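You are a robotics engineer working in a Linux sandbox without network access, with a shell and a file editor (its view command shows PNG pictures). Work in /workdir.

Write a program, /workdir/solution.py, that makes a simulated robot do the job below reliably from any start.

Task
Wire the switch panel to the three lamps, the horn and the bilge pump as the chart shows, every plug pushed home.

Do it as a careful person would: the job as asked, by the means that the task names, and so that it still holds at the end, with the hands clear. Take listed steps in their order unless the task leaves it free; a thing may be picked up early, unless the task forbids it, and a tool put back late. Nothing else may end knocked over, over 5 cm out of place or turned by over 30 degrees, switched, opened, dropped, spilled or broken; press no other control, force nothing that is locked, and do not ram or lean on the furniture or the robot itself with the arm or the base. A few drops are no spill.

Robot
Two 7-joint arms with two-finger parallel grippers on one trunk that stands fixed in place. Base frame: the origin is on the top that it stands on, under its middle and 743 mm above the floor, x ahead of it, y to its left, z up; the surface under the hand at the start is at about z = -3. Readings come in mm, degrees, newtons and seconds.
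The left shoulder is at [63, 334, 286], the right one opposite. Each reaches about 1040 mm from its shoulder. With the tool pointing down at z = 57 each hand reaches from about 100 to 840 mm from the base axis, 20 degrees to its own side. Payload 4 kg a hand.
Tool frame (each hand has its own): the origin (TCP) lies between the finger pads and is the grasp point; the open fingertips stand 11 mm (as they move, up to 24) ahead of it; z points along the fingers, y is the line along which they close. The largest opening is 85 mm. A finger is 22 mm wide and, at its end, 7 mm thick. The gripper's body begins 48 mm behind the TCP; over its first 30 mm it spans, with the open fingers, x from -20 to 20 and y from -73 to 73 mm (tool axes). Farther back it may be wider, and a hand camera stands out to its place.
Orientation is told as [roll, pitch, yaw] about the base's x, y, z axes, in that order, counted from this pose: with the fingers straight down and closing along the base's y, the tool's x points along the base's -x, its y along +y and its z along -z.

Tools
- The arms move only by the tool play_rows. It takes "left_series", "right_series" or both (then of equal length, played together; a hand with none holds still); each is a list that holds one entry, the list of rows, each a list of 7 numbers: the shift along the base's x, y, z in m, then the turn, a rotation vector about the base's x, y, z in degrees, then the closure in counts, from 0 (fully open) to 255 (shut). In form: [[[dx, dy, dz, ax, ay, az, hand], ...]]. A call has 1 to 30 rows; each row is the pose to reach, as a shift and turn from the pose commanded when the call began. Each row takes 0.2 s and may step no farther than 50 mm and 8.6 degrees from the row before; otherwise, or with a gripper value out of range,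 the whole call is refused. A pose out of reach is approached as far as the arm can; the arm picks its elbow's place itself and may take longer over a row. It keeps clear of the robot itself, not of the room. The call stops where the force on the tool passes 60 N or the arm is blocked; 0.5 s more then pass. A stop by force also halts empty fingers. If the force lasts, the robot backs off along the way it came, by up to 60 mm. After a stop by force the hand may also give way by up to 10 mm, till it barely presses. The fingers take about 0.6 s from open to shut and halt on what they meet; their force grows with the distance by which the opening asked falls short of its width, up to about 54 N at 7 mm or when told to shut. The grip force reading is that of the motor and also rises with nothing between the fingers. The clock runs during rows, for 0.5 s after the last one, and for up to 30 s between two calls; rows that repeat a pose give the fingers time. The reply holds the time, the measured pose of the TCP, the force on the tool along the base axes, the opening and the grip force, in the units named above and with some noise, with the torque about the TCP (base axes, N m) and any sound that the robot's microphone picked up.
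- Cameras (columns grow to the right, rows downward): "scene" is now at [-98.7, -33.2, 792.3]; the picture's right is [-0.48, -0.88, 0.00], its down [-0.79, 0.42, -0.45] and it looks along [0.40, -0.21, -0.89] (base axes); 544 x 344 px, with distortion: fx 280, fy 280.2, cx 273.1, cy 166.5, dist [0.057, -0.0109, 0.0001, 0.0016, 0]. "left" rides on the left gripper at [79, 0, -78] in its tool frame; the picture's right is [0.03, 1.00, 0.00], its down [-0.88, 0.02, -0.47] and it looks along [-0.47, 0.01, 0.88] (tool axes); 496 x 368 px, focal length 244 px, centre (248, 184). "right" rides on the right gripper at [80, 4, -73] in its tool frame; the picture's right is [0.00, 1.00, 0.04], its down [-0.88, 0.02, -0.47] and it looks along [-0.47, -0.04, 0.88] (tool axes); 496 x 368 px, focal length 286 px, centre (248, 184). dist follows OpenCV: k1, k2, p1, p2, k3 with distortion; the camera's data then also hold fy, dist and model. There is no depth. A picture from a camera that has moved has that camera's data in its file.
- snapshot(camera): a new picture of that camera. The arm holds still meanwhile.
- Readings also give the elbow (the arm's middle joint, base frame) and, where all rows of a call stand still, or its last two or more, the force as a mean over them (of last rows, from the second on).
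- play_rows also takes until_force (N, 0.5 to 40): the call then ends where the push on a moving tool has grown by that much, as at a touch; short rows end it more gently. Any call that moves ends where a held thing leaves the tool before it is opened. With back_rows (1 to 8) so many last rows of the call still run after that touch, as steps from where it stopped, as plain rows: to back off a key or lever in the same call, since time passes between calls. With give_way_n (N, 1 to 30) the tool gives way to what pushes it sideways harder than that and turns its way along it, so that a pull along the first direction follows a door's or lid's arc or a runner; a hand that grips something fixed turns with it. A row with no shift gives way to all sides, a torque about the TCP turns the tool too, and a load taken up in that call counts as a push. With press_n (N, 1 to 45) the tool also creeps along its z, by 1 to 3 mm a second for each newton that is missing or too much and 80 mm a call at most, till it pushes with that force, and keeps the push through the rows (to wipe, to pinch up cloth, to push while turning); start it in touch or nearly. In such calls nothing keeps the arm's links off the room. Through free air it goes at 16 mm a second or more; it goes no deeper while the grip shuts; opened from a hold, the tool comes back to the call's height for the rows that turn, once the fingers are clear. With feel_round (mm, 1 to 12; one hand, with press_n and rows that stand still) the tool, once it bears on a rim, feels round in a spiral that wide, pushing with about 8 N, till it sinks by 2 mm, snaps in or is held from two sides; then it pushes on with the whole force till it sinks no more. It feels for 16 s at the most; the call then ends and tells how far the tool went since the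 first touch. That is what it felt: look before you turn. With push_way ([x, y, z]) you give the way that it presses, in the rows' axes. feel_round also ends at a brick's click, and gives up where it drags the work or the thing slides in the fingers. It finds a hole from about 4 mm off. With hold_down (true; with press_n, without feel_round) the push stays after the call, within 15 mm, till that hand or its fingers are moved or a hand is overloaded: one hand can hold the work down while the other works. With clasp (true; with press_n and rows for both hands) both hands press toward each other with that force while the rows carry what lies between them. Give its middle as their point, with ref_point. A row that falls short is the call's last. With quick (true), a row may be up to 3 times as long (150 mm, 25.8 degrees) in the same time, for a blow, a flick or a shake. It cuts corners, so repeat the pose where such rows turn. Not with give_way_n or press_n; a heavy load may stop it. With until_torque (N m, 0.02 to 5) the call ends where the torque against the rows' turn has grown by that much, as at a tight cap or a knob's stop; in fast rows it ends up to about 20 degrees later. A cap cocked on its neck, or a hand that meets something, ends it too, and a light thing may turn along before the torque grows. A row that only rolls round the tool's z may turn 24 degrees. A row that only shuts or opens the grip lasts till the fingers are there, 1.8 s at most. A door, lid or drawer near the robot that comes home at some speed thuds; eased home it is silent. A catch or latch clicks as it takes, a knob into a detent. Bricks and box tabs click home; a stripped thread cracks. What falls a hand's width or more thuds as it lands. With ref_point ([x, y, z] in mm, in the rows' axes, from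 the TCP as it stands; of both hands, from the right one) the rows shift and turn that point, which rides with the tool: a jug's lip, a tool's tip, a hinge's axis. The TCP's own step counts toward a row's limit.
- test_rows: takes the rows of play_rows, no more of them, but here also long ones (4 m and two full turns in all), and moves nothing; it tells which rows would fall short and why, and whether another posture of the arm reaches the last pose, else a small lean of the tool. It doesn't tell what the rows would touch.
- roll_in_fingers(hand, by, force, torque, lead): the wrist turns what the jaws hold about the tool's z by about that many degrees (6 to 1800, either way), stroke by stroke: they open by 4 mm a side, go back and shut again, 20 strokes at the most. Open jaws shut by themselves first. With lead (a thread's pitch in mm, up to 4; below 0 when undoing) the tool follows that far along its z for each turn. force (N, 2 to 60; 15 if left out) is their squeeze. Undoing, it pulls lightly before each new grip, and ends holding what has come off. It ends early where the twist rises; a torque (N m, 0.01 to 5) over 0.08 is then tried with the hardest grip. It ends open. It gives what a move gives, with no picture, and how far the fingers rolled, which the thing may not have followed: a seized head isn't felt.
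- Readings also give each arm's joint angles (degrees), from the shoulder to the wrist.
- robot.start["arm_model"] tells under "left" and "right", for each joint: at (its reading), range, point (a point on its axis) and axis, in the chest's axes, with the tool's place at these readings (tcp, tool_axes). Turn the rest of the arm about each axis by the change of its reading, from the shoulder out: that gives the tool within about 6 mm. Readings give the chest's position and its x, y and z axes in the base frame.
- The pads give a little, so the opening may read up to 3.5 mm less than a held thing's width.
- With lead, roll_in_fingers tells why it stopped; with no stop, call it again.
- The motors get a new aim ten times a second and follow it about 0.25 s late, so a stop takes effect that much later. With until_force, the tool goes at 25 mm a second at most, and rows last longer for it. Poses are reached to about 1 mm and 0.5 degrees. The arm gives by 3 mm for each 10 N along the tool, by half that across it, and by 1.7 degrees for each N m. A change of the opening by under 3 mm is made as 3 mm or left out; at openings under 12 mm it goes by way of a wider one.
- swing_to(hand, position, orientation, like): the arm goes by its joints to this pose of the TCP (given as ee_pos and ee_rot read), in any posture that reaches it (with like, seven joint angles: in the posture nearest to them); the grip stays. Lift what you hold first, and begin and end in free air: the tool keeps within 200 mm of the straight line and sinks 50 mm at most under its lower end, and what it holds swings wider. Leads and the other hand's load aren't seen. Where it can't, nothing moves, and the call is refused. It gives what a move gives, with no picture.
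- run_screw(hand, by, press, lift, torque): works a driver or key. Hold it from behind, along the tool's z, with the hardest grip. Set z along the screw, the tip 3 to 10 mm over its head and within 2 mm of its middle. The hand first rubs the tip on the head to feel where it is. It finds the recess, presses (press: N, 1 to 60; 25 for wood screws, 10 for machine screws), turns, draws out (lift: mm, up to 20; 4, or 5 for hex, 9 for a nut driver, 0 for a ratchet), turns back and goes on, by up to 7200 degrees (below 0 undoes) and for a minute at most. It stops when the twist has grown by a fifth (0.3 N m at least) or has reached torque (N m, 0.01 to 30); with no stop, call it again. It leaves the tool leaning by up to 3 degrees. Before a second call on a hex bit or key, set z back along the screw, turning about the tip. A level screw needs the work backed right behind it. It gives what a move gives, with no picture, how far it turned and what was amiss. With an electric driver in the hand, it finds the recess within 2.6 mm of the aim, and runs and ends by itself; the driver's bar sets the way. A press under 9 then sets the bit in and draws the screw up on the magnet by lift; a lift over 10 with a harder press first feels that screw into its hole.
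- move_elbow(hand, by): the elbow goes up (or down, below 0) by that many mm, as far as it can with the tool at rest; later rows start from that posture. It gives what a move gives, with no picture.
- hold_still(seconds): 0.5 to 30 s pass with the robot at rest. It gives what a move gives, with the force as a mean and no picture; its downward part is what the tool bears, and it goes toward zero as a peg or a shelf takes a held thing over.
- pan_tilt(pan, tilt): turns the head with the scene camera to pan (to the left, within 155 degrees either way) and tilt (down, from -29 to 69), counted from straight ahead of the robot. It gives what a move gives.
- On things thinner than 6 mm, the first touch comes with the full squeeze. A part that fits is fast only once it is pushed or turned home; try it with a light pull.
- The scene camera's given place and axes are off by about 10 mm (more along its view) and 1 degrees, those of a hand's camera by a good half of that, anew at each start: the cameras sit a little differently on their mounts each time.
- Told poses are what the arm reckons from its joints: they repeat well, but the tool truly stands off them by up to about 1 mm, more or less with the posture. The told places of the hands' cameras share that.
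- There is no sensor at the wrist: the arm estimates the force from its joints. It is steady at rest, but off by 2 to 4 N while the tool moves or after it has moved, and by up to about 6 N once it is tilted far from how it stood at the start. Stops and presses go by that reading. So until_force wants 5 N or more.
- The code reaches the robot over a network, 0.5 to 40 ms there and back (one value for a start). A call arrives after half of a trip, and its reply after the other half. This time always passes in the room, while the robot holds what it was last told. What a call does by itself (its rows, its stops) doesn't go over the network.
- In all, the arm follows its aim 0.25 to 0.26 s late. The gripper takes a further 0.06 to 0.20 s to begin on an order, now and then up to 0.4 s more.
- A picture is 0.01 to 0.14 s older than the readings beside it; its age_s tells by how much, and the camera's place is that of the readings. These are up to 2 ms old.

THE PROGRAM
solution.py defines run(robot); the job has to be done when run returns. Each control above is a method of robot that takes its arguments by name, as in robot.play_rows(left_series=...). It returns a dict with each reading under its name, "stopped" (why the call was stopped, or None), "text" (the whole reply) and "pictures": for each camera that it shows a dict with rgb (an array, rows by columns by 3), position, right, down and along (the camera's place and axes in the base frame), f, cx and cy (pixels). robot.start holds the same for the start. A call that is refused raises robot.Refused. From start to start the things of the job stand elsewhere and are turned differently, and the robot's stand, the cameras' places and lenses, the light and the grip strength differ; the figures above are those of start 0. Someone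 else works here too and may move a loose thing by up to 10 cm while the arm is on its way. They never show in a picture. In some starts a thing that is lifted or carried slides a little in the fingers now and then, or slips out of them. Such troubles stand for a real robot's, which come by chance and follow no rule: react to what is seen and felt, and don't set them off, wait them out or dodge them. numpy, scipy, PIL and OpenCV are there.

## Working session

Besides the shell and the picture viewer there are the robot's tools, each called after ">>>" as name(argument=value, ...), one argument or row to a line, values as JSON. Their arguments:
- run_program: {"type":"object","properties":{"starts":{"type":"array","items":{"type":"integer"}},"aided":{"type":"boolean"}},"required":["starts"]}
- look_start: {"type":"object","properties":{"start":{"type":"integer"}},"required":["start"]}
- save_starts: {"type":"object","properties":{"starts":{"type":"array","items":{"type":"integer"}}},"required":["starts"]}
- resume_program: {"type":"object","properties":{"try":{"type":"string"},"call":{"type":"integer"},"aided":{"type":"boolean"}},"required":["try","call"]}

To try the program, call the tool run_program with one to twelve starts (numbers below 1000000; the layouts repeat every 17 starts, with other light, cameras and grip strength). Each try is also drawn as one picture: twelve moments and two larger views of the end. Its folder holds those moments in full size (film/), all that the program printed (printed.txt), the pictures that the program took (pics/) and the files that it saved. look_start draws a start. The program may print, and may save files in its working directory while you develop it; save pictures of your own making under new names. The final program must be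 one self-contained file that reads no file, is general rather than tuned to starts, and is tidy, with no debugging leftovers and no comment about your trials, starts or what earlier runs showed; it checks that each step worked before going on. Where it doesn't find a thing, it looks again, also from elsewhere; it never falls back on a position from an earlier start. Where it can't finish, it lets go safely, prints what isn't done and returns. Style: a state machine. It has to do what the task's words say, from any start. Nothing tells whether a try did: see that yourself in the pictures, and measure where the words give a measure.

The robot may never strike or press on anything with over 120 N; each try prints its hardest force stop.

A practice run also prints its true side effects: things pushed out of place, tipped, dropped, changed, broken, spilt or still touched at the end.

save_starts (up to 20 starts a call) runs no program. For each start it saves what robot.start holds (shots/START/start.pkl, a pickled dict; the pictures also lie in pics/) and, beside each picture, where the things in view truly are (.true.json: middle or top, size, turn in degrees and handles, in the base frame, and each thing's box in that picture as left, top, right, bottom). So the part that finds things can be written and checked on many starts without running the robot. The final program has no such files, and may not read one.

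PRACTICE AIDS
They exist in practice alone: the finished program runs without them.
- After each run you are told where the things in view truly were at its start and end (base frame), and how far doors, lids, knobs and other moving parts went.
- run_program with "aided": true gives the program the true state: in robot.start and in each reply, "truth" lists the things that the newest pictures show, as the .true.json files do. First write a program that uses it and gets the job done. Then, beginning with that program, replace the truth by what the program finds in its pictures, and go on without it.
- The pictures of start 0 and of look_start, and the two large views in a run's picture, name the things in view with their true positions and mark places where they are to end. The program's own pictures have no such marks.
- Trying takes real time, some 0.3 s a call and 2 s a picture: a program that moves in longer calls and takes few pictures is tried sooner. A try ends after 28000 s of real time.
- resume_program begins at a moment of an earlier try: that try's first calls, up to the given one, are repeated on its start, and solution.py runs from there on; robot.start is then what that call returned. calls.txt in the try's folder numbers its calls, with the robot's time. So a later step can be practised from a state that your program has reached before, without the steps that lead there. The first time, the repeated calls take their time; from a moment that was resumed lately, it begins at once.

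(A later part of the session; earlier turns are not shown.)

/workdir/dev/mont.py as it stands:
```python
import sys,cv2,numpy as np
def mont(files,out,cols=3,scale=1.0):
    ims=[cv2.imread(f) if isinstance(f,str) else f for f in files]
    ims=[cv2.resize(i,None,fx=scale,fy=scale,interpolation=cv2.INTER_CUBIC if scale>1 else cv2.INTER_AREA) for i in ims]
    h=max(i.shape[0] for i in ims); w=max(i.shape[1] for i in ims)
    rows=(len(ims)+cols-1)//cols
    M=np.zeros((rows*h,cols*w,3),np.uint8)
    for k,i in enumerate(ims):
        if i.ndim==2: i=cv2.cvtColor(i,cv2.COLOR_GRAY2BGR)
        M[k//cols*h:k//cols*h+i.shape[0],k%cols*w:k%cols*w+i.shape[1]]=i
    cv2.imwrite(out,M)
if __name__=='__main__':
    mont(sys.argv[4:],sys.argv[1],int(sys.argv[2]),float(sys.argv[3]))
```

>>> run_program(
  starts=[515827,339241,600561,215453,833235,97554,971221,259137,84523,129693,528058,202341],
)

```text
start 515827: the program ran to its end; ended at 1110 s after 672 calls; force stops 0; side effects: none; picture: runs/057_start515827/film.png
truly, at the start (base frame, mm): red lead middle [212.0, 37.0, 0.0]; red plug middle [239.0, 151.0, 4.0], turned -36.0 degrees; red plug middle [340.0, 40.0, 4.0], turned -83.0 degrees; yellow lead middle [182.0, 221.0, 0.0]; yellow plug middle [280.0, 284.0, 4.0], turned -74.0 degrees; yellow plug middle [285.0, 179.0, 4.0], turned -92.0 degrees; white lead middle [259.0, -162.0, 0.0]; white plug middle [366.0, -177.0, 4.0], turned -113.0 degrees; white plug middle [335.0, -239.0, 4.0], turned -123.0 degrees; brown lead middle [257.0, -389.0, 0.0]; brown plug middle [319.0, -303.0, 4.0], turned -61.0 degrees; brown plug middle [382.0, -400.0, 4.0], turned -84.0 degrees; green lead middle [238.0, -68.0, 0.0]; green plug middle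 [338.0, -55.0, 4.0], turned -108.0 degrees; green plug middle [337.0, -91.0, 4.0], turned -82.0 degrees; wiring chart middle [638.0, -8.0, 148.0], turned -86.0 degrees
truly, at the end (base frame, mm): red lead middle [303.0, 140.0, 20.0]; red plug middle [363.0, 284.0, 33.0], turned -86.0 degrees; red plug middle [379.0, 3.0, 33.0], turned -87.0 degrees; yellow lead middle [293.0, 70.0, 16.0]; yellow plug middle [368.0, 194.0, 33.0], turned -86.0 degrees; yellow plug middle [382.0, -44.0, 33.0], turned -87.0 degrees; white lead middle [288.0, 2.0, 15.0]; white plug middle [373.0, 104.0, 33.0], turned -86.0 degrees; white plug middle [384.0, -90.0, 33.0], turned -87.0 degrees; brown lead middle [295.0, -216.0, 15.0]; brown plug middle [387.0, -137.0, 33.0], turned -87.0 degrees; brown plug middle [396.0, -285.0, 33.0], turned -87.0 degrees; green lead middle [304.0, -287.0, 18.0]; green plug middle [390.0, -184.0, 33.0], turned -87.0 degrees; green plug middle [401.0, -380.0, 33.0], turned -87.0 degrees
All five leads are wired.

start 339241: the program ran to its end; ended at 913 s after 596 calls; force stops 0; side effects: none; picture: runs/057_start339241/film.png
truly, at the start (base frame, mm): red lead middle [199.0, -16.0, -2.0]; red plug middle [306.0, 15.0, 0.0], turned -96.0 degrees; red plug middle [288.0, -38.0, 0.0], turned -65.0 degrees; yellow lead middle [187.0, 167.0, -5.0]; yellow plug middle [291.0, 178.0, 0.0], turned -95.0 degrees; yellow plug middle [283.0, 113.0, 0.0], turned -104.0 degrees; white lead middle [212.0, -162.0, -5.0]; white plug middle [339.0, -171.0, 0.0], turned -101.0 degrees; white plug middle [257.0, -257.0, 0.0], turned -134.0 degrees; brown plug middle [192.0, -347.0, 0.0], turned -26.0 degrees; brown plug middle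 [234.0, -375.0, 0.0], turned -25.0 degrees; green lead middle [208.0, -47.0, -2.0]; green plug middle [297.0, -111.0, 0.0], turned -135.0 degrees; green plug middle [261.0, -119.0, 0.0], turned -158.0 degrees; wiring chart middle [639.0, -163.0, 153.0], turned -101.0 degrees
truly, at the end (base frame, mm): red lead middle [337.0, 62.0, 13.0]; red plug middle [434.0, 183.0, 30.0], turned -101.0 degrees; red plug middle [379.0, -85.0, 29.0], turned -104.0 degrees; yellow lead middle [311.0, -4.0, 11.0]; yellow plug middle [416.0, 95.0, 30.0], turned -101.0 degrees; yellow plug middle [369.0, -136.0, 30.0], turned -102.0 degrees; white lead middle [289.0, -72.0, 10.0]; white plug middle [398.0, 7.0, 30.0], turned -101.0 degrees; white plug middle [359.0, -184.0, 30.0], turned -101.0 degrees; brown lead middle [239.0, -285.0, 9.0]; brown plug middle [349.0, -234.0, 29.0], turned -101.0 degrees; brown plug middle [321.0, -375.0, 29.0], turned -102.0 degrees; green lead middle [267.0, -377.0, 17.0]; green plug middle [340.0, -282.0, 30.0], turned -101.0 degrees; green plug middle [302.0, -469.0, 30.0], turned -101.0 degrees
All five leads are wired.

start 600561: the program ran to its end; ended at 809 s after 547 calls; force stops 0; side effects: none; picture: runs/057_start600561/film.png
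truly, at the start (base frame, mm): red lead middle [728.0, 118.0, -6.0]; red plug middle [719.0, 10.0, -2.0], turned 148.0 degrees; red plug middle [680.0, 40.0, -2.0], turned 137.0 degrees; yellow lead middle [825.0, 287.0, -6.0]; yellow plug middle [825.0, 171.0, -2.0], turned 167.0 degrees; yellow plug middle [738.0, 219.0, -2.0], turned 144.0 degrees; white lead middle [293.0, 75.0, -6.0]; white plug middle [396.0, 68.0, -2.0], turned -110.0 degrees; white plug middle [360.0, -28.0, -2.0], turned -126.0 degrees; brown lead middle [180.0, 122.0, -6.0]; brown plug middle [229.0, 23.0, -2.0], turned -166.0 degrees; brown plug middle [141.0, 17.0, -2.0], turned 176.0 degrees; green lead middle [517.0, 134.0, -6.0]; green plug middle [625.0, 71.0, -2.0], turned -134.0 degrees; green plug middle [490.0, 16.0, -2.0], turned -177.0 degrees; wiring chart middle [577.0, -254.0, 132.0], turned -170.0 degrees
truly, at the end (base frame, mm): red lead middle [717.0, 68.0, 14.0]; red plug middle [863.0, 15.0, 27.0], turned -173.0 degrees; red plug middle [587.0, -16.0, 27.0], turned -175.0 degrees; yellow lead middle [646.0, 75.0, 14.0]; yellow plug middle [774.0, 5.0, 28.0], turned -173.0 degrees; yellow plug middle [539.0, -22.0, 27.0], turned -174.0 degrees; white lead middle [581.0, 75.0, 10.0]; white plug middle [684.0, -5.0, 27.0], turned -173.0 degrees; white plug middle [491.0, -27.0, 27.0], turned -175.0 degrees; brown lead middle [360.0, 56.0, 9.0]; brown plug middle [443.0, -33.0, 27.0], turned -173.0 degrees; brown plug middle [297.0, -49.0, 27.0], turned -174.0 degrees; green lead middle [288.0, 43.0, 12.0]; green plug middle [395.0, -38.0, 28.0], turned -173.0 degrees; green plug middle [203.0, -60.0, 27.0], turned -174.0 degrees; wiring chart middle [577.0, -254.0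, 132.0], turned -170.0 degrees
All five leads are wired.

start 215453: the program ran to its end; ended at 976 s after 630 calls; force stops 0; side effects: none; picture: runs/057_start215453/film.png
truly, at the start (base frame, mm): red lead middle [205.0, 171.0, -3.0]; red plug middle [315.0, 139.0, 1.0], turned -117.0 degrees; red plug middle [278.0, 122.0, 1.0], turned -101.0 degrees; yellow lead middle [271.0, 263.0, -3.0]; yellow plug middle [363.0, 352.0, 1.0], turned -56.0 degrees; yellow plug middle [372.0, 224.0, 1.0], turned -85.0 degrees; white lead middle [285.0, -126.0, -3.0]; white plug middle [378.0, -109.0, 1.0], turned -102.0 degrees; white plug middle [392.0, -135.0, 1.0], turned -81.0 degrees; brown lead middle [208.0, -238.0, -3.0]; brown plug middle [310.0, -203.0, 1.0], turned -86.0 degrees; brown plug middle [303.0, -238.0, 1.0], turned -66.0 degrees; green lead middle [289.0, 75.0, -3.0]; green plug middle [398.0, 121.0, 1.0], turned -97.0 degrees; green plug middle [370.0, 61.0, 1.0], turned -108.0 degrees; wiring chart middle [666.0, 65.0, 147.0], turned -91.0 degrees
truly, at the end (base frame, mm): red lead middle [349.0, 220.0, 18.0]; red plug middle [421.0, 357.0, 30.0], turned -91.0 degrees; red plug middle [416.0, 78.0, 30.0], turned -91.0 degrees; yellow lead middle [333.0, 150.0, 17.0]; yellow plug middle [419.0, 268.0, 30.0], turned -91.0 degrees; yellow plug middle [415.0, 30.0, 30.0], turned -91.0 degrees; white lead middle [324.0, 83.0, 12.0]; white plug middle [418.0, 177.0, 30.0], turned -91.0 degrees; white plug middle [414.0, -17.0, 30.0], turned -92.0 degrees; brown lead middle [314.0, -136.0, 12.0]; brown plug middle [413.0, -65.0, 30.0], turned -91.0 degrees; brown plug middle [410.0, -212.0, 30.0], turned -91.0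 degrees; green lead middle [324.0, -224.0, 12.0]; green plug middle [412.0, -113.0, 30.0], turned -91.0 degrees; green plug middle [408.0, -307.0, 30.0], turned -91.0 degrees
All five leads are wired.

start 833235: the program ran to its end; ended at 1209 s after 781 calls; force stops 0; side effects: none; picture: runs/057_start833235/film.png
truly, at the start (base frame, mm): red lead middle [515.0, 113.0, -1.0]; red plug middle [595.0, 58.0, 1.0], turned -143.0 degrees; red plug middle [571.0, 29.0, 3.0], turned -152.0 degrees; yellow lead middle [781.0, 231.0, -3.0]; yellow plug middle [741.0, 139.0, 1.0], turned 136.0 degrees; yellow plug middle [686.0, 169.0, 1.0], turned 136.0 degrees; white lead middle [297.0, 82.0, -2.0]; white plug middle [395.0, 33.0, 1.0], turned -132.0 degrees; white plug middle [347.0, -12.0, 1.0], turned -129.0 degrees; brown lead middle [210.0, 82.0, -3.0]; brown plug middle [255.0, -12.0, 1.0], turned -171.0 degrees; brown plug middle [195.0, -27.0, 1.0], turned -178.0 degrees; green lead middle [459.0, 85.0, -2.0]; green plug middle [504.0, -11.0, 1.0], turned -152.0 degrees; green plug middle [438.0, -20.0, 1.0], turned 179.0 degrees; wiring chart middle [551.0, -272.0, 155.0], turned -174.0 degrees
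truly, at the end (base frame, mm): red lead middle [669.0, 58.0, 16.0]; red plug middle [815.0, 1.0, 31.0], turned -172.0 degrees; red plug middle [542.0, -26.0, 31.0], turned -176.0 degrees; yellow lead middle [600.0, 65.0, 14.0]; yellow plug middle [725.0, -8.0, 31.0], turned -173.0 degrees; yellow plug middle [493.0, -31.0, 31.0], turned -176.0 degrees; white lead middle [532.0, 66.0, 14.0]; white plug middle [636.0, -17.0, 31.0], turned -174.0 degrees; white plug middle [443.0, -36.0, 31.0], turned -174.0 degrees; brown lead middle [312.0, 49.0, 10.0]; brown plug middle [393.0, -41.0, 31.0], turned -174.0 degrees; brown plug middle [248.0, -55.0, 30.0], turned -175.0 degrees; green lead middle [241.0, 37.0, 12.0]; green plug middle [343.0, -46.0, 31.0], turned -174.0 degrees; green plug middle [154.0, -65.0, 30.0], turned -175.0 degrees; wiring chart middle [551.0, -272.0, 155.0], turned -174.0 degrees
All five leads are wired.

start 97554: the program ran to its end; ended at 1026 s after 657 calls; force stops 0; side effects: none; picture: runs/057_start97554/film.png
truly, at the start (base frame, mm): red lead middle [237.0, 159.0, 2.0]; red plug middle [344.0, 178.0, 6.0], turned -95.0 degrees; red plug middle [331.0, 137.0, 6.0], turned -74.0 degrees; yellow lead middle [282.0, 331.0, 2.0]; yellow plug middle [374.0, 379.0, 6.0], turned -85.0 degrees; yellow plug middle [393.0, 284.0, 6.0], turned -102.0 degrees; white lead middle [133.0, -112.0, 2.0]; white plug middle [220.0, -56.0, 6.0], turned -81.0 degrees; white plug middle [246.0, -123.0, 6.0], turned -80.0 degrees; brown lead middle [234.0, -294.0, 2.0]; brown plug middle [278.0, -188.0, 6.0], turned -24.0 degrees; brown plug middle [341.0, -269.0, 6.0], turned -56.0 degrees; green lead middle [298.0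, 27.0, 2.0]; green plug middle [373.0, 1.0, 6.0], turned -103.0 degrees; green plug middle [369.0, -68.0, 6.0], turned -100.0 degrees; wiring chart middle [651.0, 68.0, 144.0], turned -94.0 degrees
truly, at the end (base frame, mm): red lead middle [340.0, 254.0, 22.0]; red plug middle [421.0, 386.0, 36.0], turned -94.0 degrees; red plug middle [398.0, 109.0, 36.0], turned -95.0 degrees; yellow lead middle [321.0, 185.0, 20.0]; yellow plug middle [413.0, 296.0, 36.0], turned -95.0 degrees; yellow plug middle [394.0, 61.0, 36.0], turned -95.0 degrees; white lead middle [306.0, 117.0, 20.0]; white plug middle [406.0, 207.0, 36.0], turned -94.0 degrees; white plug middle [390.0, 13.0, 37.0], turned -95.0 degrees; brown lead middle [285.0, -97.0, 16.0]; brown plug middle [387.0, -36.0, 36.0], turned -94.0 degrees; brown plug middle [375.0, -182.0, 36.0], turned -95.0 degrees; green lead middle [309.0, -154.0, 25.0]; green plug middle [383.0, -84.0, 36.0], turned -95.0 degrees; green plug middle [367.0, -277.0, 35.0], turned -95.0 degrees
All five leads are wired.

start 971221: the program ran to its end; ended at 974 s after 621 calls; force stops 0; side effects: none; picture: runs/057_start971221/film.png
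truly, at the start (base frame, mm): red lead middle [205.0, 127.0, -4.0]; red plug middle [243.0, 216.0, 1.0], turned -43.0 degrees; red plug middle [282.0, 200.0, 1.0], turned -22.0 degrees; yellow lead middle [250.0, 368.0, -4.0]; yellow plug middle [346.0, 368.0, 1.0], turned -113.0 degrees; yellow plug middle [347.0, 312.0, 1.0], turned -103.0 degrees; white lead middle [196.0, -57.0, -2.0]; white plug middle [289.0, -14.0, 1.0], turned -91.0 degrees; white plug middle [306.0, -98.0, 1.0], turned -94.0 degrees; brown lead middle [124.0, -205.0, -4.0]; brown plug middle [212.0, -172.0, 1.0], turned -86.0 degrees; brown plug middle [233.0, -198.0, 1.0], turned -77.0 degrees; green lead middle [255.0, 19.0, -4.0]; green plug middle [377.0, -4.0, 1.0], turned -110.0 degrees; green plug middle [303.0, -70.0, 1.0], turned -124.0 degrees; wiring chart middle [647.0, 35.0, 143.0], turned -91.0 degrees
truly, at the end (base frame, mm): red lead middle [338.0, 272.0, 16.0]; red plug middle [415.0, 407.0, 30.0], turned -93.0 degrees; red plug middle [398.0, 128.0, 30.0], turned -95.0 degrees; yellow lead middle [320.0, 203.0, 14.0]; yellow plug middle [410.0, 317.0, 30.0], turned -93.0 degrees; yellow plug middle [396.0, 80.0, 30.0], turned -94.0 degrees; white lead middle [307.0, 135.0, 13.0]; white plug middle [404.0, 227.0, 30.0], turned -92.0 degrees; white plug middle [393.0, 33.0, 30.0], turned -94.0 degrees; brown lead middle [289.0, -82.0, 11.0]; brown plug middle [390.0, -14.0, 29.0], turned -93.0 degrees; brown plug middle [381.0, -162.0, 30.0], turned -94.0 degrees; green lead middle [289.0, -153.0, 15.0]; green plug middle [387.0, -62.0, 30.0], turned -93.0 degrees; green plug middle [376.0, -256.0, 30.0], turned -94.0 degrees
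All five leads are wired.

start 259137: the program ran to its end; ended at 780 s after 521 calls; force stops 0; side effects: none; picture: runs/057_start259137/film.png
truly, at the start (base frame, mm): red lead middle [199.0, -15.0, -2.0]; red plug middle [306.0, 15.0, 0.0], turned -97.0 degrees; red plug middle [288.0, -37.0, 0.0], turned -65.0 degrees; yellow lead middle [187.0, 167.0, -5.0]; yellow plug middle [290.0, 177.0, 0.0], turned -95.0 degrees; yellow plug middle [283.0, 113.0, 0.0], turned -104.0 degrees; white lead middle [212.0, -160.0, -5.0]; white plug middle [340.0, -169.0, 0.0], turned -100.0 degrees; white plug middle [256.0, -256.0, 0.0], turned -133.0 degrees; brown lead middle [167.0, -453.0, -5.0]; brown plug middle [192.0, -346.0, 0.0], turned -25.0 degrees; brown plug middle [234.0, -375.0, 0.0], turned -26.0 degrees; green lead middle [208.0, -46.0, -2.0]; green plug middle [298.0, -111.0, 0.0], turned -134.0 degrees; green plug middle [260.0, -118.0, 0.0], turned -157.0 degrees; wiring chart middle [639.0, -163.0, 153.0], turned -101.0 degrees
truly, at the end (base frame, mm): red lead middle [338.0, 62.0, 13.0]; red plug middle [434.0, 183.0, 30.0], turned -101.0 degrees; red plug middle [379.0, -86.0, 29.0], turned -103.0 degrees; yellow lead middle [310.0, -4.0, 11.0]; yellow plug middle [416.0, 95.0, 30.0], turned -101.0 degrees; yellow plug middle [369.0, -135.0, 30.0], turned -103.0 degrees; white lead middle [288.0, -72.0, 10.0]; white plug middle [398.0, 6.0, 30.0], turned -101.0 degrees; white plug middle [359.0, -184.0, 30.0], turned -102.0 degrees; brown lead middle [239.0, -285.0, 11.0]; brown plug middle [349.0, -234.0, 29.0], turned -101.0 degrees; brown plug middle [321.0, -376.0, 30.0], turned -102.0 degrees; green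 lead middle [229.0, -356.0, 15.0]; green plug middle [339.0, -282.0, 30.0], turned -102.0 degrees; green plug middle [302.0, -469.0, 29.0], turned -102.0 degrees
All five leads are wired.

start 84523: the program ran to its end; ended at 986 s after 638 calls; force stops 0; side effects: none; picture: runs/057_start84523/film.png
truly, at the start (base frame, mm): red lead middle [198.0, 123.0, -4.0]; red plug middle [300.0, 145.0, -1.0], turned -90.0 degrees; red plug middle [298.0, 102.0, -1.0], turned -88.0 degrees; yellow lead middle [246.0, 267.0, -5.0]; yellow plug middle [361.0, 264.0, -1.0], turned -110.0 degrees; yellow plug middle [322.0, 209.0, -1.0], turned -101.0 degrees; white lead middle [160.0, -161.0, -5.0]; white plug middle [258.0, -147.0, -1.0], turned -105.0 degrees; white plug middle [258.0, -189.0, -1.0], turned -105.0 degrees; brown lead middle [196.0, -226.0, -3.0]; brown plug middle [308.0, -254.0, -1.0], turned -114.0 degrees; brown plug middle [269.0, -277.0, -1.0], turned -102.0 degrees; green lead middle [219.0, 56.0, -5.0]; green plug middle [346.0, 74.0, -1.0], turned -105.0 degrees; green plug middle [269.0, -50.0, -1.0], turned -142.0 degrees; wiring chart middle [624.0, -26.0, 139.0], turned -101.0 degrees
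truly, at the end (base frame, mm): red lead middle [337.0, 192.0, 19.0]; red plug middle [427.0, 320.0, 28.0], turned -98.0 degrees; red plug middle [385.0, 44.0, 28.0], turned -99.0 degrees; yellow lead middle [315.0, 126.0, 10.0]; yellow plug middle [414.0, 231.0, 28.0], turned -99.0 degrees; yellow plug middle [378.0, -3.0, 28.0], turned -99.0 degrees; white lead middle [296.0, 56.0, 9.0]; white plug middle [400.0, 142.0, 28.0], turned -98.0 degrees; white plug middle [371.0, -50.0, 29.0], turned -99.0 degrees; brown lead middle [257.0, -155.0, 10.0]; brown plug middle [364.0, -97.0, 28.0], turned -99.0 degrees; brown plug middle [341.0, -243.0, 29.0], turned -99.0 degrees; green lead middle [274.0, -226.0, 18.0]; green plug middle [356.0, -144.0, 29.0], turned -99.0 degrees; green plug middle [327.0, -337.0, 28.0], turned -99.0 degrees
All five leads are wired.

start 129693: the program ran to its end; ended at 902 s after 571 calls; force stops 0; side effects: none; picture: runs/057_start129693/film.png
truly, at the start (base frame, mm): red lead middle [218.0, 86.0, 3.0]; red plug middle [300.0, 69.0, 5.0], turned -107.0 degrees; red plug middle [324.0, 80.0, 6.0], turned -111.0 degrees; yellow lead middle [231.0, 151.0, 2.0]; yellow plug middle [301.0, 213.0, 5.0], turned -70.0 degrees; yellow plug middle [326.0, 199.0, 5.0], turned -46.0 degrees; white lead middle [270.0, -247.0, 0.0]; white plug middle [338.0, -158.0, 5.0], turned -51.0 degrees; white plug middle [377.0, -232.0, 5.0], turned -67.0 degrees; brown lead middle [221.0, -388.0, 0.0]; brown plug middle [295.0, -358.0, 5.0], turned -94.0 degrees; brown plug middle [336.0, -364.0, 5.0], turned -69.0 degrees; green lead middle [271.0, -63.0, 0.0]; green plug middle [373.0, -19.0, 5.0], turned -81.0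 degrees; green plug middle [373.0, -103.0, 5.0], turned -96.0 degrees; wiring chart middle [653.0, -85.0, 141.0], turned -88.0 degrees
truly, at the end (base frame, mm): red lead middle [336.0, 91.0, 28.0]; red plug middle [396.0, -42.0, 34.0], turned -90.0 degrees; red plug middle [394.0, 238.0, 34.0], turned -88.0 degrees; yellow lead middle [313.0, 29.0, 20.0]; yellow plug middle [395.0, 149.0, 34.0], turned -89.0 degrees; yellow plug middle [397.0, -89.0, 34.0], turned -90.0 degrees; white lead middle [306.0, -39.0, 14.0]; white plug middle [396.0, 58.0, 34.0], turned -89.0 degrees; white plug middle [397.0, -136.0, 34.0], turned -90.0 degrees; brown lead middle [302.0, -257.0, 15.0]; brown plug middle [398.0, -183.0, 34.0], turned -89.0 degrees; brown plug middle [399.0, -331.0, 33.0], turned -90.0 degrees; green lead middle [308.0, -328.0, 15.0]; green plug middle [398.0, -230.0, 33.0], turned -89.0 degrees; green plug middle [399.0, -426.0, 34.0], turned -91.0 degrees
All five leads are wired.

start 528058: the program ran to its end; ended at 850 s after 551 calls; force stops 0; side effects: none; picture: runs/057_start528058/film.png
truly, at the start (base frame, mm): red lead middle [645.0, 226.0, -4.0]; red plug middle [719.0, 143.0, 0.0], turned -163.0 degrees; red plug middle [585.0, 112.0, 0.0], turned 164.0 degrees; yellow lead middle [752.0, 263.0, -4.0]; yellow plug middle [805.0, 191.0, 0.0], turned -160.0 degrees; yellow plug middle [759.0, 144.0, 0.0], turned -169.0 degrees; white lead middle [340.0, 106.0, -4.0]; white plug middle [404.0, 4.0, 0.0], turned -159.0 degrees; white plug middle [331.0, 14.0, 0.0], turned -159.0 degrees; brown lead middle [211.0, 114.0, -4.0]; brown plug middle [250.0, 8.0, 0.0], turned -173.0 degrees; brown plug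 middle [195.0, 17.0, 0.0], turned -170.0 degrees; green lead middle [414.0, 192.0, -4.0]; green plug middle [510.0, 125.0, 0.0], turned -138.0 degrees; green plug middle [454.0, 112.0, 0.0], turned -128.0 degrees; wiring chart middle [605.0, -220.0, 142.0], turned -167.0 degrees
truly, at the end (base frame, mm): red lead middle [694.0, 128.0, 16.0]; red plug middle [847.0, 96.0, 29.0], turned -164.0 degrees; red plug middle [575.0, 26.0, 29.0], turned -167.0 degrees; yellow lead middle [624.0, 124.0, 13.0]; yellow plug middle [760.0, 74.0, 29.0], turned -165.0 degrees; yellow plug middle [530.0, 14.0, 29.0], turned -167.0 degrees; white lead middle [556.0, 115.0, 12.0]; white plug middle [673.0, 51.0, 29.0], turned -165.0 degrees; white plug middle [484.0, 2.0, 29.0], turned -165.0 degrees; brown lead middle [342.0, 65.0, 11.0]; brown plug middle [438.0, -10.0, 29.0], turned -165.0 degrees; brown plug middle [295.0, -47.0, 29.0], turned -166.0 degrees; green lead middle [276.0, 43.0, 14.0]; green plug middle [393.0, -22.0, 29.0], turned -165.0 degrees; green plug middle [204.0, -71.0, 29.0], turned -166.0 degrees; wiring chart middle [605.0, -220.0, 142.0], turned -167.0 degrees
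All five leads are wired.

start 202341: the program ran to its end; ended at 988 s after 647 calls; force stops 0; side effects: none; picture: runs/057_start202341/film.png
truly, at the start (base frame, mm): red lead middle [274.0, 178.0, 0.0]; red plug middle [360.0, 150.0, 2.0], turned -134.0 degrees; red plug middle [347.0, 86.0, 2.0], turned -126.0 degrees; yellow lead middle [292.0, 272.0, -1.0]; yellow plug middle [394.0, 303.0, 2.0], turned -95.0 degrees; yellow plug middle [392.0, 239.0, 2.0], turned -86.0 degrees; white lead middle [252.0, -54.0, -1.0]; white plug middle [359.0, -102.0, 2.0], turned -125.0 degrees; white plug middle [305.0, -129.0, 2.0], turned -122.0 degrees; brown lead middle [240.0, -190.0, -2.0]; brown plug middle [338.0, -242.0, 2.0], turned -143.0 degrees; brown plug middle [269.0, -297.0, 2.0], turned -140.0 degrees; green lead middle [242.0, -22.0, -1.0]; green plug middle [318.0, 41.0, 2.0], turned -74.0 degrees; green plug middle [357.0, -17.0, 2.0], turned -72.0 degrees; wiring chart middle [677.0, -85.0, 141.0], turned -103.0 degrees
truly, at the end (base frame, mm): red lead middle [409.0, 198.0, 13.0]; red plug middle [501.0, 322.0, 30.0], turned -96.0 degrees; red plug middle [452.0, 47.0, 30.0], turned -104.0 degrees; yellow lead middle [382.0, 132.0, 21.0]; yellow plug middle [486.0, 235.0, 30.0], turned -100.0 degrees; yellow plug middle [444.0, 1.0, 30.0], turned -101.0 degrees; white lead middle [363.0, 65.0, 14.0]; white plug middle [469.0, 146.0, 30.0], turned -83.0 degrees; white plug middle [436.0, -45.0, 30.0], turned -100.0 degrees; brown lead middle [319.0, -148.0, 12.0]; brown plug middle [427.0, -91.0, 30.0], turned -100.0 degrees; brown plug middle [401.0, -238.0, 30.0], turned -100.0 degrees; green lead middle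 [312.0, -218.0, 16.0]; green plug middle [419.0, -137.0, 30.0], turned -100.0 degrees; green plug middle [385.0, -331.0, 30.0], turned -101.0 degrees
All five leads are wired.
```

```bash
cd /workdir; P=runs/057_start202341; python3 dev/mont.py view/m.png 2 1.5 $(ls $P/pics/*.png | grep -v scene | sort | tail -4)
```

```text
(no output)
```

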